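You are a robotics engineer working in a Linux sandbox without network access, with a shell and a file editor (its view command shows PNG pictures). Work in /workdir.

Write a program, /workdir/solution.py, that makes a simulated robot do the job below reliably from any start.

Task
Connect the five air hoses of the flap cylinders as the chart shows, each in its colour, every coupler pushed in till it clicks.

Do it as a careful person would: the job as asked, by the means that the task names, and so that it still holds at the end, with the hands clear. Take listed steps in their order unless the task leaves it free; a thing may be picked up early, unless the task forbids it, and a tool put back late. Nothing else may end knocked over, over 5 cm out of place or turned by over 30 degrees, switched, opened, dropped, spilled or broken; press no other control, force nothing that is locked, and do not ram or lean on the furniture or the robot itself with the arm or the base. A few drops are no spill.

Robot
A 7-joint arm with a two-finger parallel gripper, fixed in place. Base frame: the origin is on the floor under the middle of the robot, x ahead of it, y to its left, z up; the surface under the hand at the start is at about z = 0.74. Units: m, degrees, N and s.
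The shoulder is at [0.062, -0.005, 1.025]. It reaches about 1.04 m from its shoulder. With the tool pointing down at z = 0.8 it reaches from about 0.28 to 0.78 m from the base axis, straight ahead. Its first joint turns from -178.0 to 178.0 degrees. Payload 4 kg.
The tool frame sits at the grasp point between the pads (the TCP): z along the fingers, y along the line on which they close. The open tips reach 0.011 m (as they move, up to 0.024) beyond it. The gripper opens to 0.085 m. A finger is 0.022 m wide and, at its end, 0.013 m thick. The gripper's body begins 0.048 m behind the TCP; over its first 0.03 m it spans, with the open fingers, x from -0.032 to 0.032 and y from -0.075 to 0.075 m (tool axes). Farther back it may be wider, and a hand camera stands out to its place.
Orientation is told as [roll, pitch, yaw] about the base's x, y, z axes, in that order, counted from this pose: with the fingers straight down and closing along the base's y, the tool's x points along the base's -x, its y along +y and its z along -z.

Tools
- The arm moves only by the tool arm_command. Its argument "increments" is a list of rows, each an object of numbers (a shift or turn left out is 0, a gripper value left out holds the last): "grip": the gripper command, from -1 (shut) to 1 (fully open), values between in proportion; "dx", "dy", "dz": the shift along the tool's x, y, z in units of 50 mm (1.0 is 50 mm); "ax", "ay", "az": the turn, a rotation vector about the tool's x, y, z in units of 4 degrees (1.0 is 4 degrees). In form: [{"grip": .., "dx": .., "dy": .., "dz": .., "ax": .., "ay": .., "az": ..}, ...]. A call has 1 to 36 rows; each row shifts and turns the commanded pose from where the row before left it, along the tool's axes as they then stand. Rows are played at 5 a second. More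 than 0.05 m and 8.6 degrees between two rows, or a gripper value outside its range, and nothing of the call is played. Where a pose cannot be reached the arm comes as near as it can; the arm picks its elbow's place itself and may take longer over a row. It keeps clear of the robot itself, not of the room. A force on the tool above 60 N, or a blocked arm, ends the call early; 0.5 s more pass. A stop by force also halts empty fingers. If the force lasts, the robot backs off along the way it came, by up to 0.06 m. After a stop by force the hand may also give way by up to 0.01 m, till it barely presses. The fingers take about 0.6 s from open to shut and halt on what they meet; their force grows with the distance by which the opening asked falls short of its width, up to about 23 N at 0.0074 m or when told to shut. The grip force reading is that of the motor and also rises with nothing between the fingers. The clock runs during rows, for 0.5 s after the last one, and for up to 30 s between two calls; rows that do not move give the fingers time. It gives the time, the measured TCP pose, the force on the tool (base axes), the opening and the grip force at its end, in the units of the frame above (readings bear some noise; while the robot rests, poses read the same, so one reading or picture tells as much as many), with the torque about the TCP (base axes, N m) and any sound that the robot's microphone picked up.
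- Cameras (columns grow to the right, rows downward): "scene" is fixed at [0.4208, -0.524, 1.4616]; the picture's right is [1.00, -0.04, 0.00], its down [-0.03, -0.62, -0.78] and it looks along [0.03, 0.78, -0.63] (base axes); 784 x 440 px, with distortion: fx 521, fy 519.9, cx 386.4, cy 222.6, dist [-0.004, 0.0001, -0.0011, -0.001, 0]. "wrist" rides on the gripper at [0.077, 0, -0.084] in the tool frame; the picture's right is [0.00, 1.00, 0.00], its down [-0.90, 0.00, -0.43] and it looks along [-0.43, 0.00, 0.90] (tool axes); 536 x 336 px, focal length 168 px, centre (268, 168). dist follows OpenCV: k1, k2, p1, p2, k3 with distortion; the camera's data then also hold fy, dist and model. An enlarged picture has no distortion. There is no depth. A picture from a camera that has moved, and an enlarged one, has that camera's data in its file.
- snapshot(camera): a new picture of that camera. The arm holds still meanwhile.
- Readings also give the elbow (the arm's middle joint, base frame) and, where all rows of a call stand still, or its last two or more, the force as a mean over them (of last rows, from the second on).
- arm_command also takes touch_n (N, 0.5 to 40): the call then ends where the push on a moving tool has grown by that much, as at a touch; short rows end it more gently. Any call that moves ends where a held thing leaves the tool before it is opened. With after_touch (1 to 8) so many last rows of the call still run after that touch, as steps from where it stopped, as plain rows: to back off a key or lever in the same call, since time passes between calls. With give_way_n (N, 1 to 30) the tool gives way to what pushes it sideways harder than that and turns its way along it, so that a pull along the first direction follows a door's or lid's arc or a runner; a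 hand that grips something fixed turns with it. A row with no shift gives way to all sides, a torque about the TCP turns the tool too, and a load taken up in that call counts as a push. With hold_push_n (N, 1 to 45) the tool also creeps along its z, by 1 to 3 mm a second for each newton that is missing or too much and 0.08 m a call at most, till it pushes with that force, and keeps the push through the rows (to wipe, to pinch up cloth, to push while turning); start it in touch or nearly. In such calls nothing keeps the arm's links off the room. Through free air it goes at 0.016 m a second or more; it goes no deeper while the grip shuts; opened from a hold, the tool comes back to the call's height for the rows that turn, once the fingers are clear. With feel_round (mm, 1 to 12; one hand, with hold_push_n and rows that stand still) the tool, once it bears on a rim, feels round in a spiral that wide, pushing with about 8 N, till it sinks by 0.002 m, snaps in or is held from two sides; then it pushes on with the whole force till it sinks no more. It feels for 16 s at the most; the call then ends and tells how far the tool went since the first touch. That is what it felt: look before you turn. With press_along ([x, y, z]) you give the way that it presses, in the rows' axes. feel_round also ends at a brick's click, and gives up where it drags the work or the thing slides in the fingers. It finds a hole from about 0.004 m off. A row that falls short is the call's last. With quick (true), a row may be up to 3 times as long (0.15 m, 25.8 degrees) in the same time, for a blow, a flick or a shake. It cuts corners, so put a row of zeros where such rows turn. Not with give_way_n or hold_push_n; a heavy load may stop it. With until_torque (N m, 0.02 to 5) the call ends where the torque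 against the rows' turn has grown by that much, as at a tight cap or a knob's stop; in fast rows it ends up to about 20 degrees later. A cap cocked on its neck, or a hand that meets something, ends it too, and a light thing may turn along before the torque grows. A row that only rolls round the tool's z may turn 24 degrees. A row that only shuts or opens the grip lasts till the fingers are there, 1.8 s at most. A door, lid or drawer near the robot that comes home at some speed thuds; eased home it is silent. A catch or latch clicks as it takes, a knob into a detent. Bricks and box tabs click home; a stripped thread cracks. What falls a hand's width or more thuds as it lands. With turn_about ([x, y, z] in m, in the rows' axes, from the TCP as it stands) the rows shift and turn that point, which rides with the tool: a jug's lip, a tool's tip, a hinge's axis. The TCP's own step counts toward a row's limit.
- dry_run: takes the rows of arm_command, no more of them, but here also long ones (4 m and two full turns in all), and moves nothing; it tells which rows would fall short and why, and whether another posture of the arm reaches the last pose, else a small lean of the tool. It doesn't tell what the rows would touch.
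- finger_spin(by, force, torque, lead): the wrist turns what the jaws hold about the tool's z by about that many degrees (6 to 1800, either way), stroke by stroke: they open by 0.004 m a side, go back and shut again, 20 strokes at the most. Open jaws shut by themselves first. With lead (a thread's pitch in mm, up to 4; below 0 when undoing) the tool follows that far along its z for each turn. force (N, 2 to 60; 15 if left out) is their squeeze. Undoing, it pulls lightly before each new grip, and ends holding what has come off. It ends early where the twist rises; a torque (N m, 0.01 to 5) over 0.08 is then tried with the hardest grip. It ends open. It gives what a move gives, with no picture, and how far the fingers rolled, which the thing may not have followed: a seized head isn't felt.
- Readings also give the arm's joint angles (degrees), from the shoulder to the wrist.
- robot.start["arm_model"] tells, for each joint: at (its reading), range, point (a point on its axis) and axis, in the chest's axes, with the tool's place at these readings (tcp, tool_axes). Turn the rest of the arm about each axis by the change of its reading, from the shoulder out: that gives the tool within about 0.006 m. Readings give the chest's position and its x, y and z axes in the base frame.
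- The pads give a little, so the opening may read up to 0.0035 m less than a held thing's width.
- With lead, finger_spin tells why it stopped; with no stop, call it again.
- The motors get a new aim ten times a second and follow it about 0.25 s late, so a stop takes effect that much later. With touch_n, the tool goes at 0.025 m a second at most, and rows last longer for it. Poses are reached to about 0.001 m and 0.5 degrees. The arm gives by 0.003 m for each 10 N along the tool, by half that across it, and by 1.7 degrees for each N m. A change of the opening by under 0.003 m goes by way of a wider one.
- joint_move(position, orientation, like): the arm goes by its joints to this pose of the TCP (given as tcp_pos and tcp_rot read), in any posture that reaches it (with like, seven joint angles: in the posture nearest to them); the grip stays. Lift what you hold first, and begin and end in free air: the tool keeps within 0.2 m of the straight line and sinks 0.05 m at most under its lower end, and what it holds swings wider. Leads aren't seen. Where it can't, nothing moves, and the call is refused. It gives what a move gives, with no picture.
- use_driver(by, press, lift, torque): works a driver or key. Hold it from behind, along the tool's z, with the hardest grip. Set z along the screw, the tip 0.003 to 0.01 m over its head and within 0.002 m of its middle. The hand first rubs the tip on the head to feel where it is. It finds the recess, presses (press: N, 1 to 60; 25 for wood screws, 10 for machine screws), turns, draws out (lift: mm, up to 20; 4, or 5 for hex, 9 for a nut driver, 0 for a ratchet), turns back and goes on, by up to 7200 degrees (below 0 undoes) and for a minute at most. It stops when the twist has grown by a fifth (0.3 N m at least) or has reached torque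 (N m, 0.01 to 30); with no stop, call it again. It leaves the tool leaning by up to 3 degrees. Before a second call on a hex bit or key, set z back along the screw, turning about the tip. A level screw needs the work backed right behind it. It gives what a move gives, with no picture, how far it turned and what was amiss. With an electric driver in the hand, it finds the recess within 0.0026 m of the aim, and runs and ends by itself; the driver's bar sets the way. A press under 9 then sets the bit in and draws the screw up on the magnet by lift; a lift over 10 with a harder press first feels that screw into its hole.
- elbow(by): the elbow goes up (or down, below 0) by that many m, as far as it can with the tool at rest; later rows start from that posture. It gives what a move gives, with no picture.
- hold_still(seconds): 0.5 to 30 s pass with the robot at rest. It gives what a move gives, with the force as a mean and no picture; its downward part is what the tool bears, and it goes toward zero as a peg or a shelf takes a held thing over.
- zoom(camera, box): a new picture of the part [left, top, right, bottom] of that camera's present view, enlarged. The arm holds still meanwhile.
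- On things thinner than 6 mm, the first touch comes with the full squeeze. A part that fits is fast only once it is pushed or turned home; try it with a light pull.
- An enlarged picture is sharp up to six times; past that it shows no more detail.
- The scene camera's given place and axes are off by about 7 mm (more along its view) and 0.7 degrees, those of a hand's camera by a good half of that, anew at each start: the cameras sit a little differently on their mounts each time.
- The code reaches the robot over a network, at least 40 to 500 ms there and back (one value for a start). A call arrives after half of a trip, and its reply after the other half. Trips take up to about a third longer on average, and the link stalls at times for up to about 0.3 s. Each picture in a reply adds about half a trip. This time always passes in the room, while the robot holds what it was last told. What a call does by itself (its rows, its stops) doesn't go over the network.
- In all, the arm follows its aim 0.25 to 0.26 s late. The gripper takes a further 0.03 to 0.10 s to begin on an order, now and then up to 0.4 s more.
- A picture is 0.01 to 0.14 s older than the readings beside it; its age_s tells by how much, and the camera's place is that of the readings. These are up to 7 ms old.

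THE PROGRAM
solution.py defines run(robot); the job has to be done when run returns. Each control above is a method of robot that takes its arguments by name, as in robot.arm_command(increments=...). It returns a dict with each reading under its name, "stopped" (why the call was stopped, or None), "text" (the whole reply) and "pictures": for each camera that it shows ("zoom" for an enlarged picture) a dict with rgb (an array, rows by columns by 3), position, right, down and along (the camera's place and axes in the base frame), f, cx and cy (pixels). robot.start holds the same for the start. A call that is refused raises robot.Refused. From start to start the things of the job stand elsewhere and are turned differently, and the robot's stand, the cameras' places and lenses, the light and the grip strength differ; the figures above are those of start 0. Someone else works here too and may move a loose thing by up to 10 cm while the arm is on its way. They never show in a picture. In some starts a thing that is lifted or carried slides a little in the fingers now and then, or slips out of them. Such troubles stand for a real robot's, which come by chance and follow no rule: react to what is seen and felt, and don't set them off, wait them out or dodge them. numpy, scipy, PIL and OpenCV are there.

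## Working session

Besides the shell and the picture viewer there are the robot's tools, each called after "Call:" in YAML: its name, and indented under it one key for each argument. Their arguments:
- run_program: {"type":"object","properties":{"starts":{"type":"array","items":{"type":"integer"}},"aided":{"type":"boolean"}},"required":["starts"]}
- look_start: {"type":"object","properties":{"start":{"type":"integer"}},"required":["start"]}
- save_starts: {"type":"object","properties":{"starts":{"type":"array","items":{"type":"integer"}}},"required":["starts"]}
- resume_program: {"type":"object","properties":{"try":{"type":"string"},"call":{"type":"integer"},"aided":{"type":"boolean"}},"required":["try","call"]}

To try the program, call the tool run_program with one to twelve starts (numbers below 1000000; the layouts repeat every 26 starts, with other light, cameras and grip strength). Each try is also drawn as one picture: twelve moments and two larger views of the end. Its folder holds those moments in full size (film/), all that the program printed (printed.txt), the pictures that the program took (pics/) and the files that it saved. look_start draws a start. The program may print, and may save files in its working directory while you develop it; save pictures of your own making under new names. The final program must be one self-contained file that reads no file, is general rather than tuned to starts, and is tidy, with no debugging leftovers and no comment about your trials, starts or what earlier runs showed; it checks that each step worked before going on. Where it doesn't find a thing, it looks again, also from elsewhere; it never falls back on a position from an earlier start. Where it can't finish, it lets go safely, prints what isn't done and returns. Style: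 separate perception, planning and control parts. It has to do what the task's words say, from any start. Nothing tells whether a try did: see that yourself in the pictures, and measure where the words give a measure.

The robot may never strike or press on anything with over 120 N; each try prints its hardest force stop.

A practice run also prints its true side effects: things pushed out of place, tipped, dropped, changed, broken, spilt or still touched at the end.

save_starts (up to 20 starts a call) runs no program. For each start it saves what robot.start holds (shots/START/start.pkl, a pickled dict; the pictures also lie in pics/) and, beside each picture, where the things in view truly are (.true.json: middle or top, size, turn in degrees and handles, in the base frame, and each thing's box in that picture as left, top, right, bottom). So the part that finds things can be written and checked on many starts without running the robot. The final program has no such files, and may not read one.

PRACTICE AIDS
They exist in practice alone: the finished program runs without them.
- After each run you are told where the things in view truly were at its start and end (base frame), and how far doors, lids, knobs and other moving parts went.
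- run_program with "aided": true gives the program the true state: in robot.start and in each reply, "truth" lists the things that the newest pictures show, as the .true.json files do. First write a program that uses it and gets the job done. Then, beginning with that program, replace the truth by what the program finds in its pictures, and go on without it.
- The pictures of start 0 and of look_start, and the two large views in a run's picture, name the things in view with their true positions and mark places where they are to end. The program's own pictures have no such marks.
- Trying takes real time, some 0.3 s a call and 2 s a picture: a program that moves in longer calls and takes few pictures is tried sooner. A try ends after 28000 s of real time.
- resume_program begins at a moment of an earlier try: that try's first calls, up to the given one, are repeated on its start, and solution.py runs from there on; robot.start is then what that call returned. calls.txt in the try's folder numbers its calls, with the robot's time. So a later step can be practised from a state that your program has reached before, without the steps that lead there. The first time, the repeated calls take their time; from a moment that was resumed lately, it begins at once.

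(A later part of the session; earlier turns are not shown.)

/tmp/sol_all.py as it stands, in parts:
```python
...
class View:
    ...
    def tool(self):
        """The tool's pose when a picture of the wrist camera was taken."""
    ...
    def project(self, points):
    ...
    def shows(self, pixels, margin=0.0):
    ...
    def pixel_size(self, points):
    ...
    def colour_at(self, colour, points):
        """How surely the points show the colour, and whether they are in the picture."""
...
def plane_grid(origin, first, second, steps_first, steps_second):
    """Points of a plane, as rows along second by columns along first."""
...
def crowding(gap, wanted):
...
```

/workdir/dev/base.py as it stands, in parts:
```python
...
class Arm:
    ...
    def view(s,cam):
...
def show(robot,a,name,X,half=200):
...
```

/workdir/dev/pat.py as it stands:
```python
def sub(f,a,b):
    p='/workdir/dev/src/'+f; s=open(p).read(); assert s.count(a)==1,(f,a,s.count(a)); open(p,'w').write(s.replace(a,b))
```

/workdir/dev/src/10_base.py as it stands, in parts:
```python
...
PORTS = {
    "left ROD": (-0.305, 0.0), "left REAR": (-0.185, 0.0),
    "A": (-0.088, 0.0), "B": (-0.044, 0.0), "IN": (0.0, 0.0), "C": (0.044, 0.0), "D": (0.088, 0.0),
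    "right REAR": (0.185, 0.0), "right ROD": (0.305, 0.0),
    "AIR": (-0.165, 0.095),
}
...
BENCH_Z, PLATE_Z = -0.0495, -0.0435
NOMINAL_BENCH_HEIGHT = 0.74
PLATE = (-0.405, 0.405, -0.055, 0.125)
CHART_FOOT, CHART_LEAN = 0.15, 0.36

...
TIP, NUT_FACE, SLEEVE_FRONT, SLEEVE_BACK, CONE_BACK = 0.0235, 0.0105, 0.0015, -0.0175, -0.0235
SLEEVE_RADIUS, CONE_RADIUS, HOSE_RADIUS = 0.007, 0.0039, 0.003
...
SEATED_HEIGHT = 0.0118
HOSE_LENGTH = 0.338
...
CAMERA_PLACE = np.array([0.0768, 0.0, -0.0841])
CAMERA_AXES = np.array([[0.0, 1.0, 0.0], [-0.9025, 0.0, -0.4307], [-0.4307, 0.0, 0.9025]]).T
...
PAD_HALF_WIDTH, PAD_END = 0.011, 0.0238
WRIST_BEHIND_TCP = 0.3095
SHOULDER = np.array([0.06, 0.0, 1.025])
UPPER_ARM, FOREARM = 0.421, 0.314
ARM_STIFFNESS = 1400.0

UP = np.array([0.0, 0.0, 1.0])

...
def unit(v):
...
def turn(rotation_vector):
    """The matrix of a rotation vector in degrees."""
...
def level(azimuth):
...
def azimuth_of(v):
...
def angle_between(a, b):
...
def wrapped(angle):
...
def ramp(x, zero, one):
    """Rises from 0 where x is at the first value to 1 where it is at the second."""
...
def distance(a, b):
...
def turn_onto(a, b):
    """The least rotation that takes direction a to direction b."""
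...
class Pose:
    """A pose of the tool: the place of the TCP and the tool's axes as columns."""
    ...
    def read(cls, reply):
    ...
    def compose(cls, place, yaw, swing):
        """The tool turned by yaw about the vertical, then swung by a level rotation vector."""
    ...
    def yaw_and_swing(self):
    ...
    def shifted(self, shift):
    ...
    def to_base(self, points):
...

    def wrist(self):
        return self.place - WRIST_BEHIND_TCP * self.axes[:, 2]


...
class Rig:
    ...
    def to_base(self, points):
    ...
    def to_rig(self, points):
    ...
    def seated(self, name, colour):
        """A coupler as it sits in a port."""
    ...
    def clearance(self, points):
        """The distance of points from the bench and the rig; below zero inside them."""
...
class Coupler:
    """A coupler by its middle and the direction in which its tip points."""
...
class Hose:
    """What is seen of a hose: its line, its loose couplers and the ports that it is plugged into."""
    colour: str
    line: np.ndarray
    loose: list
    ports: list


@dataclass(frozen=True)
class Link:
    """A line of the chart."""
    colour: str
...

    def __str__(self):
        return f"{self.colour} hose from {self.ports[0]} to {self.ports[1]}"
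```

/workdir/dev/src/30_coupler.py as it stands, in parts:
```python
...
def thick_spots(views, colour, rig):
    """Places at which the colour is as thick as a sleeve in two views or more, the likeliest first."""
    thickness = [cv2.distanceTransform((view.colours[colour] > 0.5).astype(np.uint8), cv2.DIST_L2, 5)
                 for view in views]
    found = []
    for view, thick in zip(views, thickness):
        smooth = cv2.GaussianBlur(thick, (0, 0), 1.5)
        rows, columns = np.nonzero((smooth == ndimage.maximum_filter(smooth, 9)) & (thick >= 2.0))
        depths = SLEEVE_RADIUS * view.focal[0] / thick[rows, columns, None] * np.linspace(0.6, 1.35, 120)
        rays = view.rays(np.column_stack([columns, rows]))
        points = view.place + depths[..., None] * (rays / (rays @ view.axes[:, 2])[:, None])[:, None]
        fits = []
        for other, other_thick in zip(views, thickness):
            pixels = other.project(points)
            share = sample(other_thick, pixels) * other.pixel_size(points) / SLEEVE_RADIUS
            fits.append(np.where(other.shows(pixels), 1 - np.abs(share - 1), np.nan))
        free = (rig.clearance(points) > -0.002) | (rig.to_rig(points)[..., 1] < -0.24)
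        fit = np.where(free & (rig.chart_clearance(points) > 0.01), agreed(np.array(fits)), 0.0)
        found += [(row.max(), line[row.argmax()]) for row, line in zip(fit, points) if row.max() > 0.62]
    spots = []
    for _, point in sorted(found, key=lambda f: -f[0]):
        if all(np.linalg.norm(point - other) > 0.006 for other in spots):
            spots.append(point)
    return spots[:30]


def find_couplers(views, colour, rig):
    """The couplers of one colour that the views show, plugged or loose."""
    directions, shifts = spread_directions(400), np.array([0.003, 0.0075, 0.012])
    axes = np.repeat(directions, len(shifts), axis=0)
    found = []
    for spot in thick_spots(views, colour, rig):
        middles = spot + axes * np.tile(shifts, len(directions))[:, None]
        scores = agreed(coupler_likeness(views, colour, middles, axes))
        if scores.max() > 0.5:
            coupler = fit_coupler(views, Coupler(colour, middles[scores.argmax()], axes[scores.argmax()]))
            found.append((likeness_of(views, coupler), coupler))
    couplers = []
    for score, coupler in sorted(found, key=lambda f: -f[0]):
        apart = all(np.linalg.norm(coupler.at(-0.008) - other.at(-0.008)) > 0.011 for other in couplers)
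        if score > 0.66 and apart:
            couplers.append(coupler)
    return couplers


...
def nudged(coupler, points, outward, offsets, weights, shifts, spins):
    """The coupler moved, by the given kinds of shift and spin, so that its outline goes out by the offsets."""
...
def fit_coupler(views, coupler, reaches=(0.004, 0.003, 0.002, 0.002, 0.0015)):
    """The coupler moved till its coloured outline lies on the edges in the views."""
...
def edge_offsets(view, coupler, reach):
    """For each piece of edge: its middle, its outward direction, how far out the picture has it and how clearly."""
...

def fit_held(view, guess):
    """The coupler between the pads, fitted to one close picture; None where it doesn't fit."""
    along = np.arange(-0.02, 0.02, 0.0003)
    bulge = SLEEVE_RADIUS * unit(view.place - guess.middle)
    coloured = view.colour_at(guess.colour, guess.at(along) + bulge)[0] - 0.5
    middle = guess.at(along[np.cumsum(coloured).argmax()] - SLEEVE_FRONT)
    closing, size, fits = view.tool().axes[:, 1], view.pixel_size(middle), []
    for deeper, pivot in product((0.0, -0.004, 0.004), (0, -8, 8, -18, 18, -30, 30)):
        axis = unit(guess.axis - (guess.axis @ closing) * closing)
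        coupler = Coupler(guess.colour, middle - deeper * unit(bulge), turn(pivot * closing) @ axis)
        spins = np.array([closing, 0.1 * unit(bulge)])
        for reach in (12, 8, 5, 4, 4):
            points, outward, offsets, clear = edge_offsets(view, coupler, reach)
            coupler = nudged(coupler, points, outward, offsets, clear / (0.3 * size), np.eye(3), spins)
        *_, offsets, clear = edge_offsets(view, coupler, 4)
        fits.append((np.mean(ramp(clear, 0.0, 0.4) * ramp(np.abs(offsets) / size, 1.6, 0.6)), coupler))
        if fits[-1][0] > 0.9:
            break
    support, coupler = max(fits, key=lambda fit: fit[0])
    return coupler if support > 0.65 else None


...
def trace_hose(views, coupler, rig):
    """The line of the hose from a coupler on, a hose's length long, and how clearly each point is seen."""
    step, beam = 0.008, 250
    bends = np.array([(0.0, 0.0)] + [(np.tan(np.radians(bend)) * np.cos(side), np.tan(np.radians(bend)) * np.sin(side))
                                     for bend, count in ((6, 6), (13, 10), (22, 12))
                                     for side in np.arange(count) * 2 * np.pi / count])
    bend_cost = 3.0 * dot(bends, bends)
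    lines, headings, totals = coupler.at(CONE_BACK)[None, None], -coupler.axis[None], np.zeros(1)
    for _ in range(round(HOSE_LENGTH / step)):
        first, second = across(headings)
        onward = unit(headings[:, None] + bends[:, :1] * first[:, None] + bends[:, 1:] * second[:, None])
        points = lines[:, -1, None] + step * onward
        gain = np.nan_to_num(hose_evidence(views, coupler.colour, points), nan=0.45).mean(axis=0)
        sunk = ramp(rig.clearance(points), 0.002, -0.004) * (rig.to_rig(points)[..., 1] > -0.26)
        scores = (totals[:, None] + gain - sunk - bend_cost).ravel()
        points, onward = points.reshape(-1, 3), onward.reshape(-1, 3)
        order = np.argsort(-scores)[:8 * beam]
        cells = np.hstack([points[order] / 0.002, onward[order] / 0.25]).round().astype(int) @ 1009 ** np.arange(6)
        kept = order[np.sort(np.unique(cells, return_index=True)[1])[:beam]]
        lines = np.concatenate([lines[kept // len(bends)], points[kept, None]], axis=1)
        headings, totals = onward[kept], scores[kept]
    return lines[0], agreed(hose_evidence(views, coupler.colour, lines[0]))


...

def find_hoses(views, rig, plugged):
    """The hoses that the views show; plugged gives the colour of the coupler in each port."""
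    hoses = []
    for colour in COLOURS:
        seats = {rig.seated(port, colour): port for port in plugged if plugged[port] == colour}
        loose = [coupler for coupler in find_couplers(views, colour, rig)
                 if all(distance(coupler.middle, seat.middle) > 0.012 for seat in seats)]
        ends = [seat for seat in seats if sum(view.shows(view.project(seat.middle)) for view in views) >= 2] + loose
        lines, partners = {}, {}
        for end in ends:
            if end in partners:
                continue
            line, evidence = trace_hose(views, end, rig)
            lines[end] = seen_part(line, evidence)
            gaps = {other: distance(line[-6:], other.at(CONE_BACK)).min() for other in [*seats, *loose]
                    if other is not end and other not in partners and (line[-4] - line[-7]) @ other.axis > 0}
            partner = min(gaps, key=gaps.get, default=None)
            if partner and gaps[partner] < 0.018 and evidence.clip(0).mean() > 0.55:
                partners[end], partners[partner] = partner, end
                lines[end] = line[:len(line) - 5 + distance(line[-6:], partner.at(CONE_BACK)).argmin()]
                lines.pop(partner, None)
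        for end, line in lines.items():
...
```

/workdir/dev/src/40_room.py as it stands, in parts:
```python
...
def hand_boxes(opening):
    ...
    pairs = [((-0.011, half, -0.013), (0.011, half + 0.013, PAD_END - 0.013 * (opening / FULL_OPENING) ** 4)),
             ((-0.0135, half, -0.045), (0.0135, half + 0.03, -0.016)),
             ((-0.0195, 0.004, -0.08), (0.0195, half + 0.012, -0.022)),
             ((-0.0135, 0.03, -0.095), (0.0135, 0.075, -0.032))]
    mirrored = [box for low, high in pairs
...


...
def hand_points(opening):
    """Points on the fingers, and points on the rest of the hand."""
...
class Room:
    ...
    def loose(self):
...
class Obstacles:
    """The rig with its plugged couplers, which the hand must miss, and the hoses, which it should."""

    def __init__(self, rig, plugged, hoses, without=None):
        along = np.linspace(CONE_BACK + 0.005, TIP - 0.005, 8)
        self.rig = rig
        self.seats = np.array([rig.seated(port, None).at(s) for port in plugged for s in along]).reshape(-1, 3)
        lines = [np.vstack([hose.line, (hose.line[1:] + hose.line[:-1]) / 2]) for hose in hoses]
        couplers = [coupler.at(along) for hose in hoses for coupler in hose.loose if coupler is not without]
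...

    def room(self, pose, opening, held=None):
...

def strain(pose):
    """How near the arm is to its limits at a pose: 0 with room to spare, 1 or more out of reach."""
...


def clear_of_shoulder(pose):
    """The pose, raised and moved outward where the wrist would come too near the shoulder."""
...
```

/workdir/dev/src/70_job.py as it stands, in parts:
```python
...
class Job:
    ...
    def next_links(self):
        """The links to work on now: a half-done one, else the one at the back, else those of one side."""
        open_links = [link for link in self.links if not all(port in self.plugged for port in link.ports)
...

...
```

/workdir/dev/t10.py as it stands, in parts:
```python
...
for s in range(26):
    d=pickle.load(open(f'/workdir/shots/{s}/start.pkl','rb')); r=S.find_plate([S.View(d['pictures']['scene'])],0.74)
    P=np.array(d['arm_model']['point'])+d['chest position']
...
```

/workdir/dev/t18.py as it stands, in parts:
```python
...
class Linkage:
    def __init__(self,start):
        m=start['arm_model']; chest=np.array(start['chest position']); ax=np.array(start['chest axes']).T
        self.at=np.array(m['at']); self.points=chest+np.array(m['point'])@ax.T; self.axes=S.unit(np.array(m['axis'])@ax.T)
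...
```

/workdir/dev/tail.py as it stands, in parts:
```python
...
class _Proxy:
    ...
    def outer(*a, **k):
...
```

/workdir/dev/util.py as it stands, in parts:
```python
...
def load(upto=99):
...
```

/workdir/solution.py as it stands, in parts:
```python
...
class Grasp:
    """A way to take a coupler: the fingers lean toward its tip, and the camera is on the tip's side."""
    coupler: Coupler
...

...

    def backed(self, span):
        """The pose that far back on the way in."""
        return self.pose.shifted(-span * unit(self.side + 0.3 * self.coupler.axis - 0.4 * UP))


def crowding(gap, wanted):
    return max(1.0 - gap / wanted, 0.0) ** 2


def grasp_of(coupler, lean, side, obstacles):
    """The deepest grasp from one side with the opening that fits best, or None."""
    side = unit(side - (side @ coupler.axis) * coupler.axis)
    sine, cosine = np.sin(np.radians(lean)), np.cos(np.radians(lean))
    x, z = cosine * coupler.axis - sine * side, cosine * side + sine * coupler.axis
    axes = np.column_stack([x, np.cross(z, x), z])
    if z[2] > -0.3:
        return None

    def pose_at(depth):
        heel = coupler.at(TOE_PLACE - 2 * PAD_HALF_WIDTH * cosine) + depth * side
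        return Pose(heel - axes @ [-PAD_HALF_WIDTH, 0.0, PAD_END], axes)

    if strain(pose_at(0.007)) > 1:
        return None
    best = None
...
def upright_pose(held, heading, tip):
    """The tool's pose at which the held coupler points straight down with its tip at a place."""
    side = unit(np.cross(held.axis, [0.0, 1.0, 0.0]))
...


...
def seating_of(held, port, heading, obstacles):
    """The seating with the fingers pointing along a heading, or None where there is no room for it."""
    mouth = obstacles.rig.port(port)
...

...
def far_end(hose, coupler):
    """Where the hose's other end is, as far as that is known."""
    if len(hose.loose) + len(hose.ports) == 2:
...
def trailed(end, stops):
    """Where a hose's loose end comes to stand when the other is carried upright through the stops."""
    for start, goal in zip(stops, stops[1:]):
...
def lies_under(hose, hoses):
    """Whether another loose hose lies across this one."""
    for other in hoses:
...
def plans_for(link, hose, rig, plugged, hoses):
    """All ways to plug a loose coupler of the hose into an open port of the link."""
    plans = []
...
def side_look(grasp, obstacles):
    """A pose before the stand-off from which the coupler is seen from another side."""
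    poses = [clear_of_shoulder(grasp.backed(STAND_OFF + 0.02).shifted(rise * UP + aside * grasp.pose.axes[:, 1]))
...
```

```bash
cd /workdir/dev; cp -r src src_013; python3 - <<'E'
import pickle,numpy as np
print(np.ptp([pickle.load(open(f'/workdir/shots/{s}/start.pkl','rb'))['chest position'] for s in range(26)],axis=0), [round(pickle.load(open(f'/workdir/shots/{s}/start.pkl','rb'))['tcp_pos'][2],2) for s in range(26)])
from pat import sub
sub('10_base.py','''FOREARM = 0.421, 0.314
ARM_STIFFNESS = 1400.0
''','''FOREARM = 0.421, 0.314
ARM_STIFFNESS = 1400.0
SAFE_HEIGHT = 1.04       # at which the TCP passes over plugged hoses and the chart
''')
sub('10_base.py','''    def wrist(self):''','''    def turned(self, yaw):
        return Pose(self.place, turn(yaw * UP) @ self.axes)

    def wrist(self):''')
sub('10_base.py','''    def __str__(self):
        return f"{self.colour} hose from {self.ports[0]} to {self.ports[1]}"
''','''    def __str__(self):
        return f"{self.colour} hose from {self.ports[0]} to {self.ports[1]}"

    @property
    def middle(self):
        """Where it is along the row of ports."""
        return (PORTS[self.ports[0]][0] + PORTS[self.ports[1]][0]) / 2


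@dataclass
class Bench:
    """What is known: the rig, the colour of the coupler in each port, the hoses, and where grasps failed."""
    rig: Rig
    plugged: dict = field(default_factory=dict)
    hoses: list = field(default_factory=list)
    mishaps: list = field(default_factory=list)

    def done_ends(self, link):
        return [port for port in link.ports if port in self.plugged]
''')
sub('10_base.py','''    loose: list
    ports: list
''','''    loose: list
    ports: list

    @property
    def whole(self):
        return len(self.loose) + len(self.ports) == 2
''')
# perception
sub('30_coupler.py','''        if score > 0.66 and apart:
            couplers.append(coupler)
    return couplers
''','''        sunk = rig.clearance(coupler.middle) < 0.0 and rig.to_rig(coupler.middle)[1] > BENCH_FRONT
        if score > 0.66 and apart and not sunk:
            couplers.append(coupler)
    return couplers


def settled(coupler, rig, slack):
    """The coupler laid flat on the bench, where it is seen to lie nearly so."""
    rest = rig.origin[2] + BENCH_Z + SLEEVE_RADIUS
    heights = coupler.at(np.array([SLEEVE_BACK, NUT_FACE]))[:, 2] - rest
    if heights.max() > slack or heights.min() < -0.006:
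        return coupler
    return Coupler(coupler.colour, np.append(coupler.middle[:2], rest), unit(coupler.axis * [1, 1, 0]))


def unseated(views, bench, suspect):
    """The ports in view whose coupler is missing or, where that is suspected, stands proud."""
    ports = []
    for port, colour in bench.plugged.items():
        seat = bench.rig.seated(port, colour)
        showing = [view for view in views if view.shows(view.project(seat.middle), 25)]
        if len(showing) >= 2:
            sleeve = seat.at(np.linspace(SLEEVE_BACK, -0.006, 7))
            there = np.median([view.colour_at(colour, sleeve)[0].mean() for view in showing]) > 0.3
            if not there or suspect and fit_coupler(showing, seat).middle[2] - seat.middle[2] > 0.003:
                ports.append(port)
    return ports
''')
sub('30_coupler.py','''(rig.to_rig(points)[..., 1] < -0.24)''','''(rig.to_rig(points)[..., 1] < BENCH_FRONT)''')
sub('30_coupler.py','''(rig.to_rig(points)[..., 1] > -0.26)''','''(rig.to_rig(points)[..., 1] > BENCH_FRONT)''')
sub('10_base.py','''NOMINAL_BENCH_HEIGHT = 0.74
''','''NOMINAL_BENCH_HEIGHT = 0.74
BENCH_FRONT = -0.255     # the bench reaches at least this far toward the robot
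''')
sub('30_coupler.py','''def find_hoses(views, rig, plugged):
    """The hoses that the views show; plugged gives the colour of the coupler in each port."""
    hoses = []
''','''def find_hoses(views, bench):
    """The hoses that the views show."""
    rig, plugged, hoses = bench.rig, bench.plugged, []
''')
sub('30_coupler.py','''        loose = [coupler for coupler in find_couplers(views, colour, rig)''','''        loose = [settled(coupler, rig, 0.004) for coupler in find_couplers(views, colour, rig)''')
s=open('src/30_coupler.py').read()
a=s.index('def fit_held(view, guess):'); b=s.index('# ====',a)
s=s[:a]+'''def fit_edges(view, coupler, reaches, floor):
    """The held coupler moved onto the picture's edges, and the share of its edges above a floor that agree."""
    size = view.pixel_size(coupler.middle)
    spins = np.array([view.tool().axes[:, 1], 0.1 * unit(view.place - coupler.middle)])
    for reach in reaches:
        points, outward, offsets, clear = edge_offsets(view, coupler, reach)
        weights = clear * (points[:, 2] > floor) / (0.3 * size)
        coupler = nudged(coupler, points, outward, offsets, weights, np.eye(3), spins)
    points, _, offsets, clear = edge_offsets(view, coupler, 4)
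    agreeing = ramp(clear, 0.0, 0.4) * ramp(np.abs(offsets) / size, 1.6, 0.6)
    return agreeing[points[:, 2] > floor].mean() if (points[:, 2] > floor).any() else 0.0, coupler


def fit_held(view, guess, floor=0.0):
    """The coupler between the pads, fitted to one close picture; None where it doesn't fit."""
    along = np.arange(-0.02, 0.02, 0.0003)
    bulge, closing = unit(view.place - guess.middle), view.tool().axes[:, 1]
    coloured = view.colour_at(guess.colour, guess.at(along) + SLEEVE_RADIUS * bulge)[0] - 0.5
    middle = guess.at(along[np.cumsum(coloured).argmax()] - SLEEVE_FRONT)
    axis = unit(guess.axis - (guess.axis @ closing) * closing)
    fits = [fit_edges(view, guess, (6, 4, 4), floor)]
    for deeper, pivot in product((0.0, -0.004, 0.004), (0, -8, 8, -18, 18, -30, 30)):
        if fits[-1][0] > 0.9:
            break
        slid = Coupler(guess.colour, middle - deeper * bulge, turn(pivot * closing) @ axis)
        fits.append(fit_edges(view, slid, (12, 8, 5, 4, 4), floor))
    support, coupler = max(fits, key=lambda fit: fit[0])
    return coupler if support > 0.65 else None


'''+s[b:]
open('src/30_coupler.py','w').write(s)
# room
sub('40_room.py','''             ((-0.0135, half, -0.045), (0.0135, half + 0.03, -0.016)),
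             ((-0.0195, 0.004, -0.08), (0.0195, half + 0.012, -0.022)),
             ((-0.0135, 0.03, -0.095), (0.0135, 0.075, -0.032))]''','''             ((-0.0135, half, -0.036), (0.0135, half + 0.034, -0.018)),
             ((-0.0195, 0.004, -0.08), (0.0195, half + 0.012, -0.022)),
             ((-0.0135, 0.03, -0.051), (0.0135, 0.048 + 0.65 * half, -0.034)),
             ((-0.0135, 0.03, -0.088), (0.0135, 0.066 + 0.2 * half, -0.051))]''')
sub('40_room.py','''    def __init__(self, rig, plugged, hoses, without=None):
        along = np.linspace(CONE_BACK + 0.005, TIP - 0.005, 8)
        self.rig = rig
        self.seats = np.array([rig.seated(port, None).at(s) for port in plugged for s in along]).reshape(-1, 3)
''','''    def __init__(self, bench, without=None):
        along = np.linspace(CONE_BACK + 0.005, TIP - 0.005, 8)
        hoses = [hose for hose in bench.hoses if hose is not without]
        self.rig = bench.rig
        self.seats = np.array([self.rig.seated(port, None).at(along) for port in bench.plugged]).reshape(-1, 3)
''')
sub('40_room.py','''def strain(pose):''','''def crowding(gap, wanted):
    """Nothing where a gap is as wide as wanted, 1 where it is closed."""
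    return np.maximum(1.0 - gap / wanted, 0.0) ** 2


def bearing_of(pose):
    return azimuth_of(pose.wrist() - SHOULDER)


def winding_of(pose, near=180.0):
    """The tool's yaw against the arm's plane; the last joint's range ends at about 0 and 360."""
    return near + wrapped(pose.yaw_and_swing()[0] - bearing_of(pose) - near)


def overwound(winding):
    return max(abs(winding - 180.0) - 160.0, 0.0) / 40.0


def strain(pose):''')
E
cat > src/45_joints.py <<'E'
class Linkage:
    """The arm's joints, and where they put the tool."""

    def __init__(self, start):
        model = start["arm_model"]
        chest = Pose(np.array(start["chest position"]), np.array(start["chest axes"]).T)
        self.at, self.limits = np.array(model["at"]), np.array(model["range"]).T
        self.points, self.axes = chest.to_base(model["point"]), unit(model["axis"] @ chest.axes.T)
        self.tool = Pose.read(start)

    def place(self, joints):
        """The tool's pose, and its shift and spin for a radian of each joint."""
        link, points, axes = Pose(np.zeros(3), np.eye(3)), [], []
        for point, axis, rotation in zip(self.points, self.axes, turn(self.axes * (joints - self.at)[:, None])):
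            points.append(link.to_base(point))
            axes.append(link.axes @ axis)
            link = Pose(link.to_base(point - rotation @ point), link.axes @ rotation)
        pose = Pose(link.to_base(self.tool.place), link.axes @ self.tool.axes)
        return pose, np.vstack([np.cross(axes, pose.place - points).T, np.transpose(axes)])

    def reach(self, joints, goal, free=1.0):
        """The joints after the least motion of the free ones to a pose, or None."""
        for _ in range(20):
            pose, rates = self.place(joints)
            error = np.concatenate([goal.place - pose.place, Rotation.from_matrix(goal.axes @ pose.axes.T).as_rotvec()])
            if np.linalg.norm(error) < 0.002:
                return joints
            rates = rates * free
            step = np.degrees(rates.T @ np.linalg.solve(rates @ rates.T + 1e-4 * np.eye(6), error))
            joints = joints + step / max(np.abs(step).max() / 25.0, 1.0)
        return None

    def posture(self, pose, swivel=0.0):
        """The joints for a pose with the elbow up, or swivelled by so much; None where it is out of reach."""
        seed = np.array([bearing_of(pose), 20.0, swivel, 90.0, 0.0, 70.0, winding_of(pose) - 180.0])
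        joints = self.reach(seed, pose, np.arange(7) != 2)
        return None if joints is None or self.awkwardness(wrapped(joints)[None]) == np.inf else wrapped(joints)

    def awkwardness(self, track):
        """How near a row of postures comes to the joints' ends, and how fast it swings them."""
        margins = np.minimum(track - self.limits[0], self.limits[1] - track).min(axis=0)
        if margins.min() < 2.0:
            return np.inf
        fastest = np.abs(np.diff(track, axis=0)).max(initial=0.0)
        sideways = np.abs(track[:, 2]).max()
        return (3 * crowding(margins, np.array([25, 20, 25, 8, 30, 12, 30])).sum()
                + (fastest / 35.0) ** 2 + (sideways / 110.0) ** 4)

    def rehearse(self, poses):
        """The best posture from which to go through the poses, with its awkwardness."""
        options = [(np.inf, None)]
        for swivel in (0.0, 35.0, -35.0):
            track = [self.posture(poses[0], swivel)]
            for pose in poses[1:]:
                if track[-1] is not None:
                    track.append(self.reach(track[-1], pose))
            if track[-1] is not None:
                options.append((self.awkwardness(np.array(track)) + abs(swivel) / 350.0, track[0]))
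            if options[-1][0] < 0.3:
                break
        return min(options, key=lambda option: option[0])

    def halfway(self, first, second):
        """A posture between two that has the tool no lower than they have."""
        floor = min(self.place(joints)[0].place[2] for joints in (first, second))
        joints = (first + second) / 2
        for _ in range(30):
            pose, rates = self.place(joints)
            if pose.place[2] < floor:
                joints = joints + 2.0 * unit(rates[2] * [0, 1, 0, 1, 0, 0, 0])
        return joints


E
cat > src/50_path.py <<'E'
# ======================================================================================
# Planning: paths
# ======================================================================================

def path(start, goal, yaw_turn=0.0, step=0.04, turn_step=8.0):
    """Poses, one a row, that ease from start to goal, turning by about so much round the vertical."""
    (yaw, swing), (goal_yaw, goal_swing) = start.yaw_and_swing(), goal.yaw_and_swing()
    yaw_turn += wrapped(goal_yaw - yaw - yaw_turn)

    def at(share):
        return Pose.compose(start.place + share * (goal.place - start.place),
                            yaw + share * yaw_turn, swing + share * (goal_swing - swing))

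    axes = Rotation.from_matrix([at(share).axes for share in np.linspace(0.0, 1.0, 13)])
    fastest_turn = 12 * np.degrees((axes[:-1].inv() * axes[1:]).magnitude().max())
    rows = max(distance(goal.place, start.place) / step, fastest_turn / turn_step)
    count = int(np.ceil(rows)) + 1 if rows > 1 else 1
    speeds = np.minimum(np.minimum(np.arange(1, count + 1), np.arange(count, 0, -1)), 2)
    return [at(share) for share in np.cumsum(speeds) / speeds.sum()]


def path_through(*stops, step=0.02):
    return [pose for start, goal in zip(stops, stops[1:]) for pose in path(start, goal, step=step)]


def carrying_route(obstacles, start, goal, yaw_turn, held):
    """A path that rises, crosses and sinks, as low as the things on the bench allow; None if there is none."""
    speed, opening = {"step": 0.025, "turn_step": 6.0}, 2 * SLEEVE_RADIUS
    ends = [obstacles.room(pose, opening, held) for pose in (start, goal)]
    fixed_gap = min(0.02, *(0.7 * room.fixed - 0.001 for room in ends))
    loose_gap = min(0.02, *(room.loose - 0.004 for room in ends))
    lowest, found = min(start.place[2], goal.place[2]), []
    for height in np.arange(lowest, max(obstacles.rig.origin[2] + 0.16, lowest) + 0.001, 0.035):
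        first, second = (pose.shifted(max(height - pose.place[2], 0.0) * UP) for pose in (start, goal))
        crossing = [clear_of_shoulder(pose) for pose in path(first, second, yaw_turn, **speed)]
        poses = ((path(start, first, **speed) if height > start.place[2] else []) + crossing
                 + (path(crossing[-1], goal, **speed) if distance(crossing[-1].place, goal.place) > 1e-6 else []))
        rooms = [obstacles.room(pose, opening, held) for pose in poses]
        if min(room.fixed for room in rooms) >= fixed_gap:
            lacking = sum(max(loose_gap - room.loose, 0.0) for room in rooms)
            if lacking == 0:
                return poses
            found.append((lacking + 0.05 * height, poses))
    return min(found, key=lambda f: f[0])[1] if found else None


def retreat(pose):
    """Poses in which the hand draws back along its fingers, trailing behind the wrist, till it is high up."""
    goal = np.append(SHOULDER[:2] + 0.4 * level(bearing_of(pose))[:2], SAFE_HEIGHT + WRIST_BEHIND_TCP + 0.05)
    poses = [pose]
    for step in np.minimum(0.01 + 0.004 * np.arange(30), 0.035):
        if pose.place[2] >= SAFE_HEIGHT:
            break
        way = unit(unit(goal - pose.wrist()) - ramp(step, 0.04, 0.015) * 1.5 * pose.axes[:, 2])
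        wrist = clear_of_shoulder(pose.shifted(step * way)).wrist()
        fingers = unit(pose.place - wrist)
        pose = Pose(wrist + WRIST_BEHIND_TCP * fingers, turn_onto(pose.axes[:, 2], fingers) @ pose.axes)
        poses.append(pose)
    return poses


def approach(pose, winding):
    """Poses that come down from high up to a pose at which the hand is wound by about so much."""
    poses = retreat(pose)[::-1]
    winding = winding_of(poses[0], winding)
    unwound = poses[0].turned(np.clip(winding, 35.0, 325.0) - winding)
    return [unwound, *path(unwound, poses[0]), *poses[1:]]


# ======================================================================================
# Planning: where to look from
# ======================================================================================

def looking_pose(rig, target, slant, yaw, span, above_axis=18.0):
    """The tool's pose at which the camera sees the target clear of the fingers.

    The line of sight slants from straight down toward the rig's back and right; the yaw is against the rig.
    """
    sight = turn(slant[0] * rig.right - slant[1] * rig.back) @ -UP
    axes = Pose.compose(np.zeros(3), rig.yaw + 90.0 + yaw, np.zeros(3)).axes
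    axes = turn_onto(axes @ CAMERA_AXES @ turn([above_axis, 0.0, 0.0])[:, 2], sight) @ axes
    return clear_of_shoulder(Pose(target - span * sight - axes @ CAMERA_PLACE, axes))


def viewpoints(linkage, rig, target, slants, span, yaw=180.0, lowest=SAFE_HEIGHT, above_axis=18.0):
    """Postures from which a place is seen along about the given lines of sight."""
    def tour(change):
        poses = [looking_pose(rig, target, np.add(slant, change[:2]), yaw + change[2], span, above_axis)
                 for slant in slants]
        return [pose.shifted(pose.axes[:, 2] * max(lowest - pose.place[2], 0.0) / pose.axes[2, 2]) for pose in poses]

    def cost(change):
        return np.sum((np.array(change) / 25.0) ** 2) + sum(
            8 * strain(pose) ** 2 + 8 * overwound(winding_of(pose)) + 3 * crowding(distance(pose.wrist()[:2], SHOULDER[:2]), 0.2)
            for pose in tour(change))

    best = []
    for change in sorted(product((0, -10, 10, -20, 20), (0, -12, 12, 24), (0, -20, 20)), key=cost)[:15]:
        best = max(best, [joints for joints in map(linkage.posture, tour(change)) if joints is not None], key=len)
        if len(best) == len(slants):
            break
    return best


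E
cat > src/55_grasp.py <<'E'
# ======================================================================================
# Planning: grasps
# ======================================================================================

LEANS = (38.0, 45.0, 52.0)
ROLLS = (0, 4, -4, 9, -9, 18, -18, 32, -32, 48, -48, 65, -65, 85, -85, 110, -110, 135, -135, 160, -160)
TOE_PLACE = 0.0065       # how far along the coupler the pads reach
STAND_OFF = 0.04


@dataclass
class Grasp:
    """A way to take a coupler: the fingers lean toward its tip, and the camera is on the tip's side."""
    coupler: Coupler
    lean: float
    side: np.ndarray
    opening: float
    pose: Pose
    cost: float

    @property
    def held(self):
        return self.coupler.in_tool(self.pose)

    def backed(self, span):
        """The pose that far back on the way in."""
        return self.pose.shifted(-span * unit(self.side + self.lean / 150.0 * self.coupler.axis - 0.4 * UP))


def grasp_of(coupler, lean, side, obstacles, least_depth=0.0038):
    """The deepest grasp from one side with the opening that fits best, or None."""
    side = unit(side - (side @ coupler.axis) * coupler.axis)
    sine, cosine = np.sin(np.radians(lean)), np.cos(np.radians(lean))
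    x, z = cosine * coupler.axis - sine * side, cosine * side + sine * coupler.axis
    axes = np.column_stack([x, np.cross(z, x), z])
    if z[2] > -0.3:
        return None

    def pose_at(depth):
        heel = coupler.at(TOE_PLACE - 2 * PAD_HALF_WIDTH * cosine) + depth * side
        return Pose(heel - axes @ [-PAD_HALF_WIDTH, 0.0, PAD_END], axes)

    if strain(pose_at(0.007)) > 1:
        return None
    best = None
    for opening, narrowness in ((0.032, 0.0), (0.024, 0.3), (0.019, 1.0)):
        fingers, depths = hand_points(opening)[0], np.arange(0.011, least_depth, -0.0004)
        tips = pose_at(0.0).to_base(fingers[fingers[:, 2] > 0.01])
        free = obstacles.rig.clearance(tips + depths[:, None, None] * side).min(axis=1) > 0.0003
        if not free.any():
            continue
        depth = depths[free.argmax()]
        grasp = Grasp(coupler, lean, side, opening, pose_at(depth), 0.0)
        rooms = [obstacles.room(grasp.backed(span), opening) for span in (0.0, 0.012, 0.026, STAND_OFF)]
        fingers_fixed, hand_fixed, fingers_loose, hand_loose = np.min([astuple(room) for room in rooms], axis=0)
        if fingers_fixed < 0.0002 or hand_fixed < 0.002 or fingers_loose < -0.002 or hand_loose < -0.012:
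            continue
        grasp.cost = (narrowness + 2 * crowding(depth, 0.009) + 2 * crowding(hand_fixed, 0.012)
                      + 1.5 * crowding(fingers_loose, 0.004) + 0.7 * crowding(hand_loose, 0.01)
                      + strain(grasp.pose) ** 2)
        best = grasp if best is None or grasp.cost < best.cost else best
        if fingers_loose > 0.004 and depth > 0.006 and hand_fixed > 0.008:
            break
    return best


def grasps_of(coupler, obstacles, leans=LEANS, rolls=ROLLS, side=None, least_depth=0.0038):
    """The grasps that have room, rolled round the coupler from a side, or from above."""
    side = unit(coupler.axis[2] * coupler.axis - UP + [1e-4, 0.0, 0.0]) if side is None else side
    grasps = [grasp_of(coupler, lean, turn(roll * coupler.axis) @ side, obstacles, least_depth)
              for lean, roll in product(leans, rolls)]
    return [grasp for grasp in grasps if grasp is not None]


def adapted(grasp, seen, obstacles):
    """The best grasp like a planned one for the coupler as it is seen from near by, or None."""
    side = turn_onto(grasp.coupler.axis, seen.axis) @ grasp.side
    options = grasps_of(seen, obstacles, grasp.lean + np.array([0, -4, 4]), (0, 4, -4, 8, -8, 14, -14), side)
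    return min(options, default=None, key=lambda option: option.cost + ((option.lean - grasp.lean) / 8.0) ** 2
               + (angle_between(option.side, side) / 25.0) ** 2)


def side_look(grasp, obstacles):
    """A pose before the stand-off from which the coupler is seen from another side."""
    poses = [clear_of_shoulder(grasp.backed(STAND_OFF + 0.02).shifted(rise * UP + aside * grasp.pose.axes[:, 1]))
             for rise in (0.03, 0.06) for aside in (0.07, -0.07)]

    def cost(pose):
        rooms = [obstacles.room(step, grasp.opening) for step in [pose, *path(pose, grasp.backed(STAND_OFF), step=0.02)]]
        return strain(pose) + max(4 * crowding(room.fixed, 0.02) + crowding(room.loose, 0.015) for room in rooms)

    return min(poses, key=cost)


def lifted(grasp, rig):
    """The pose in which a thing that was just taken is clear of the blocks."""
    start = grasp.backed(0.01)
    return clear_of_shoulder(start.shifted(max(rig.origin[2] + 0.055 - grasp.coupler.middle[2], 0.02) * UP))


# ======================================================================================
# Planning: plugging a coupler in
# ======================================================================================

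RELEASE_OPENING = 0.026
GATE_AHEAD, GATE_ABOVE = 0.05, 0.03
ARCH_SPAN = 0.24         # how far from an upright coupler the hose's other end comes to stand


def upright_pose(held, heading, tip):
    """The tool's pose at which the held coupler points straight down with its tip at a place."""
    side = unit(np.cross(held.axis, [0.0, 1.0, 0.0]))
    in_tool = np.column_stack([held.axis, side, np.cross(held.axis, side)])
    axes = np.column_stack([-UP, level(heading), np.cross(-UP, level(heading))]) @ in_tool.T
    return Pose(tip - axes @ held.at(TIP), axes)


@dataclass
class Seating:
    """The poses in which a held coupler is brought before a port, over it and home."""
    port: str
    heading: float
    gate: Pose
    hover: Pose
    home: Pose
    cost: float = 0.0


def seating_of(held, port, heading, obstacles):
    """The seating with the fingers pointing along a heading, or None where there is no room for it."""
    mouth = obstacles.rig.port(port)
    gate, hover, home = (upright_pose(held, heading, mouth + offset) for offset in (
        GATE_ABOVE * UP - GATE_AHEAD * level(heading), 0.012 * UP, (SEATED_HEIGHT - TIP) * UP))
    if strain(home) > 0.9:
        return None
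    gate = clear_of_shoulder(gate)
    rooms = [obstacles.room(pose, RELEASE_OPENING) for pose in (home, hover, gate)]
    hand_fixed = min(room.hand_fixed for room in rooms)
    if hand_fixed < 0.004 or min(room.fingers_fixed for room in rooms) < 0.001:
        return None
    return Seating(port, heading, gate, hover, home,
                   2 * crowding(hand_fixed, 0.018) + 0.4 * crowding(min(room.loose for room in rooms), 0.012)
                   + strain(home) ** 2 + (wrapped(heading - obstacles.rig.yaw - 90.0) / 75.0) ** 2)


def far_end(hose, coupler):
    """Where the hose's other end is, as far as that is known."""
    if hose.whole:
        return max(hose.line[[0, -1]], key=lambda end: distance(end, coupler.middle))
    return hose.line[-1] + (HOSE_LENGTH - 0.008 * len(hose.line)) * unit((hose.line[-1] - coupler.middle) * [1, 1, 0])


def trailed(end, stops):
    """Where a hose's loose end comes to stand when the other is carried upright through the stops."""
    for start, goal in zip(stops, stops[1:]):
        for place in np.linspace(start, goal, 12):
            away = (end - place) * [1, 1, 0]
            span = np.linalg.norm(away)
            end = end + unit(away) * (np.clip(span, ARCH_SPAN - 0.02, ARCH_SPAN + 0.02) - span)
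    return end


def lies_under(hose, hoses):
    """Whether another loose hose lies across this one."""
    for other in hoses:
        if other is not hose and not other.ports:
            gaps = hose.line[:, None] - other.line
            if np.any((np.linalg.norm(gaps[..., :2], axis=-1) < 0.006) & (gaps[..., 2] < -0.003)):
                return True
    return False


def gap_on_bench(points, obstacles):
    """The level distance of points from the nearest hose or coupler that lies low."""
    low = obstacles.loose[obstacles.rig.to_rig(obstacles.loose)[:, 2] < 0.0]
    return distance(points[..., None, :2], low[:, :2]).min(axis=-1, initial=1.0)


def trailing_cost(end, port, other_port, obstacles):
    """How badly a hose's loose end would stand for being plugged in next."""
    rig = obstacles.rig
    wanted = azimuth_of(np.sign(PORTS[other_port][0] - PORTS[port][0]) * rig.right - 0.7 * rig.back)
    return ((wrapped(azimuth_of(end - rig.port(port)) - wanted) / 45.0) ** 2 + 6.0 * (port == "AIR")
            + 4.0 * ramp(rig.to_rig(end)[1], -0.06, -0.02) + crowding(gap_on_bench(end, obstacles), 0.035))


@dataclass
class Plugging:
    """How one coupler gets into one port: the hand's winding at the grasp, and its turn on the way."""
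    link: Link
    hose: Hose
    grasp: Grasp
    seating: Seating
    winding: float
    yaw_turn: float
    cost: float

    def carry(self, bench, start, held, seating):
        """The way from a lifted pose to over the port, or None."""
        poses = carrying_route(Obstacles(bench, self.hose), start, seating.gate, self.yaw_turn, held)
        return poses and poses + path(seating.gate, seating.hover, step=0.015)

    def poses(self, bench):
        """The first pose near the coupler and all after it, or None."""
        grasp, seating = self.grasp, self.seating
        look, up = side_look(grasp, Obstacles(bench, grasp.coupler)), lifted(grasp, bench.rig)
        carry = self.carry(bench, up, grasp.held, seating)
        return carry and [look, *path_through(look, grasp.backed(STAND_OFF), grasp.pose, up), *carry,
                          *retreat(seating.home)[:5]]

    def resembles(self, other):
        return (self.grasp.coupler is other.grasp.coupler and self.seating.port == other.seating.port
                and abs(self.winding - other.winding) < 20 and abs(self.seating.heading - other.seating.heading) < 15)


def pluggings(link, hose, bench):
    """All ways to plug a loose coupler of the hose into an open port of the link."""
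    rig, others, plans = bench.rig, Obstacles(bench, hose), []
    for coupler in hose.loose:
        grasps, end = grasps_of(coupler, Obstacles(bench, coupler)), far_end(hose, coupler)
        for port, other_port in (link.ports, link.ports[::-1]):
            if port in bench.plugged or not grasps:
                continue
            mouth, new_end = rig.port(port), end
            cost = 2.5 * sum(distance(place, coupler.middle) < 0.015 for place in bench.mishaps)
            if not hose.ports:
                new_end = trailed(end, [coupler.middle, mouth - GATE_AHEAD * rig.back, mouth])
                cost += (trailing_cost(new_end, port, other_port, others) + distance(coupler.middle, mouth) / 0.3
                         + lies_under(hose, bench.hoses))
            trailing, new_trailing = azimuth_of(end - coupler.middle), azimuth_of(new_end - mouth)
            seatings = {}
            for grasp in grasps:
                if grasp.lean not in seatings:
                    found = (seating_of(grasp.held, port, rig.yaw + 90.0 + off, others) for off in range(-90, 91, 10))
                    seatings[grasp.lean] = [seating for seating in found if seating is not None]
                before = wrapped(grasp.pose.yaw_and_swing()[0] - trailing)
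                for seating in seatings[grasp.lean]:
                    after = wrapped(seating.heading - new_trailing)
                    yaw_turn = after - before + wrapped(new_trailing - trailing)
                    change = yaw_turn - wrapped(bearing_of(seating.home) - bearing_of(grasp.pose))
                    winding = winding_of(grasp.pose, 180.0 - change / 2)
                    wound = max(overwound(winding), overwound(winding + change))
                    if max(abs(before), abs(after)) <= 130 and wound < 1.5:
                        plans.append(Plugging(link, hose, grasp, seating, winding, yaw_turn, (
                            cost + grasp.cost + seating.cost + wound ** 2 + 0.2 * ((grasp.lean - 45.0) / 7.0) ** 2
                            + 0.3 * ((after - before) / 90.0) ** 2 + ((abs(after) - 70.0) / 45.0) ** 2)))
    return plans


# ======================================================================================
# Planning: laying a hose's end out in the open
# ======================================================================================

@dataclass
class Shifting:
    """How a hose is pinched near an end, and the pose in which it is let go."""
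    hose: Hose
    grasp: Grasp
    width: float
    goal: Pose
    winding: float
    yaw_turn: float
    cost: float

    def carry(self, bench):
        """The way from the pinch to over the goal."""
        over_plate = bench.rig.to_rig(self.hose.line)[:, 1].max() > -0.03 and not self.hose.ports
        height = max(self.grasp.pose.place[2], self.goal.place[2]) + (0.09 if over_plate else 0.045)
        first, second = (clear_of_shoulder(pose.shifted((height - pose.place[2]) * UP))
                         for pose in (self.grasp.pose, self.goal))
        return (path(self.grasp.pose, first, step=0.015) + path(first, second, self.yaw_turn, 0.02, 6.0)
                + path(second, self.goal.shifted(0.02 * UP), step=0.015))

    def poses(self, bench):
        """The first pose near the hose and all after it, or None."""
        first, carry = self.grasp.backed(STAND_OFF), self.carry(bench)
        obstacles = Obstacles(bench)
        if min(obstacles.room(pose, self.width).fixed for pose in carry) < 0.0:
            return None
        return [first, *path_through(first, self.grasp.pose), *carry, self.goal]

    def resembles(self, other):
        return distance(self.grasp.pose.place, other.grasp.pose.place) < 0.02 and abs(self.winding - other.winding) < 25


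def open_places(hose, end, pointing, bench):
    """The best places on the bench for a hose's end, each with the turn that it gets and a cost."""
    rig, others, places = bench.rig, Obstacles(bench, hose), []
    grid = plane_grid(rig.to_base([0.0, 0.0, BENCH_Z]), rig.right, rig.back,
                      np.arange(-0.42, 0.421, 0.02), np.arange(-0.21, -0.099, 0.015)).reshape(-1, 3)
    for place in grid[(distance(grid[:, :2], end[:2]) > 0.03) & (distance(grid[:, :2], end[:2]) < 0.4)]:
        cost = (distance(place[:2], end[:2]) / 0.15) ** 2 + ((rig.to_rig(place)[1] + 0.15) / 0.08) ** 2
        if hose.ports:
            port = rig.port(hose.ports[0])
            turns = [wrapped(azimuth_of(place - port) - azimuth_of(end - port))]
            cost += ((distance(place[:2], port[:2]) - ARCH_SPAN + 0.01) / 0.015) ** 2
        else:
            turns = [0.0, 25.0, -25.0, 55.0, -55.0]
        for yaw_turn in turns:
            way = level(pointing + yaw_turn)
            stretch = place + np.outer([-0.06, -0.03, 0.0, 0.025, 0.05], way)
            places.append((cost + 5 * crowding(gap_on_bench(stretch, others) + [0.02, 0.01, 0, 0, 0.005], 0.04).max()
                           + (yaw_turn / 70.0) ** 2 + (not hose.ports) * 3 * (way @ rig.back) ** 2
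                           + 4 * ramp(rig.to_rig(stretch[2:])[:, 1].max(), -0.1, -0.06), place, yaw_turn))
    return sorted(places, key=lambda p: p[0])[:1]


def shiftings(hose, bench):
    """All ways to lay a loose end of the hose where there is room to take its coupler."""
    floor, plans = bench.rig.origin[2] + BENCH_Z, []
    lines = [hose.line[::-1]] if hose.ports else [hose.line, hose.line[::-1]] if hose.whole else [hose.line]
    for line in (line for line in lines if len(line) > 6):
        pinches = [(grasp, 2 * SLEEVE_RADIUS, 0.0) for coupler in hose.loose if distance(coupler.middle, line[0]) < 0.05
                   for axis in (coupler.axis, -coupler.axis)
                   for grasp in grasps_of(replace(coupler, middle=coupler.at(-0.006), axis=axis),
                                          Obstacles(bench, coupler), (0.0, 20.0), ROLLS[:7], least_depth=0.0013)]
        for k in range(3, min(len(line) - 2, 22), 2):
            for axis in np.outer([1, -1], unit(line[k - 2] - line[k + 2])):
                pinches += [(grasp, 2 * HOSE_RADIUS, (k / 14.0) ** 2) for grasp in grasps_of(
                    Coupler(hose.colour, line[k], axis), Obstacles(bench), (0.0, 25.0), (0, 18, -18), least_depth=0.0013)]
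        for cost, place, yaw_turn in open_places(hose, line[0], azimuth_of(line[0] - line[5]), bench):
            for grasp, width, remoteness in pinches:
                goal = Pose(place + turn(yaw_turn * UP) @ (grasp.pose.place - line[0]), grasp.pose.turned(yaw_turn).axes)
                lowest = goal.to_base(hand_points(0.032)[0])[:, 2].min()
                goal = goal.shifted(max(floor + 0.002 - lowest, 0.03 * bool(hose.ports)) * UP)
                winding = winding_of(grasp.pose, 180.0 - yaw_turn / 2)
                failures = sum(distance(mishap, grasp.coupler.middle) < 0.012 for mishap in bench.mishaps)
                plans.append(Shifting(hose, grasp, width, goal, winding, yaw_turn, (
                    cost + grasp.cost + remoteness + 1.5 * failures + strain(goal) ** 2
                    + 2 * max(overwound(winding), overwound(winding + yaw_turn)))))
    return plans


# ======================================================================================
# Planning: what to do next
# ======================================================================================

@dataclass
class Errand:
    """A plan that the arm's joints allow: the posture to begin in, the way down and the poses after it."""
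    plan: object
    posture: np.ndarray
    way_down: list
    onward: list
    cost: float


def errands(plans, bench, linkage):
    """The best of the plans that the arm's joints allow, from the cheapest on."""
    tried, found = [], []
    for plan in sorted(plans, key=lambda p: p.cost):
        if len(tried) == 25 or len(found) > 2 and plan.cost > min(errand.cost for errand in found):
            break
        if any(map(plan.resembles, tried)):
            continue
        tried.append(plan)
        if poses := plan.poses(bench):
            way_down, obstacles = approach(poses[0], plan.winding), Obstacles(bench)
            rooms = [obstacles.room(pose, plan.grasp.opening) for pose in way_down]
            awkwardness, posture = linkage.rehearse(way_down + poses[1:])
            if posture is not None and awkwardness < np.inf and min(room.fixed for room in rooms) > 0.004:
                found.append(Errand(plan, posture, way_down, poses[1:],
                                    plan.cost + awkwardness + 0.5 * max(crowding(room.loose, 0.01) for room in rooms)))
    return sorted(found, key=lambda errand: errand.cost)


def next_links(links, bench):
    """The links to work on now: a half-done one, else the one at the back, else those of one side."""
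    for wanted in (bench.done_ends, lambda link: "AIR" in link.ports, lambda link: link.middle < 0):
        if any(map(wanted, links)):
            return list(filter(wanted, links))
    return links


def hose_for(link, hoses, bench, farthest):
    """The hose that hangs in a port of the link, else the nearest free one of its colour; or None."""
    def offset(hose):
        return abs(bench.rig.to_rig(hose.line)[:, 0].mean() - link.middle) + 0.1 * (not hose.whole)

    return min((hose for hose in hoses if hose.colour == link.colour and hose.ports == bench.done_ends(link)
                and (hose.ports or offset(hose) < farthest)), key=offset, default=None)


E
```

```text
[0.0003 0.0004 0.0004] [1.03, 1.08, 1.01, 1.05, 1.0, 1.1, 1.02, 1.07, 1.04, 1.09, 1.04, 1.09, 1.03, 1.0, 1.02, 1.11, 1.01, 1.09, 1.03, 1.01, 1.0, 1.02, 1.09, 1.0, 1.07, 1.07]
```

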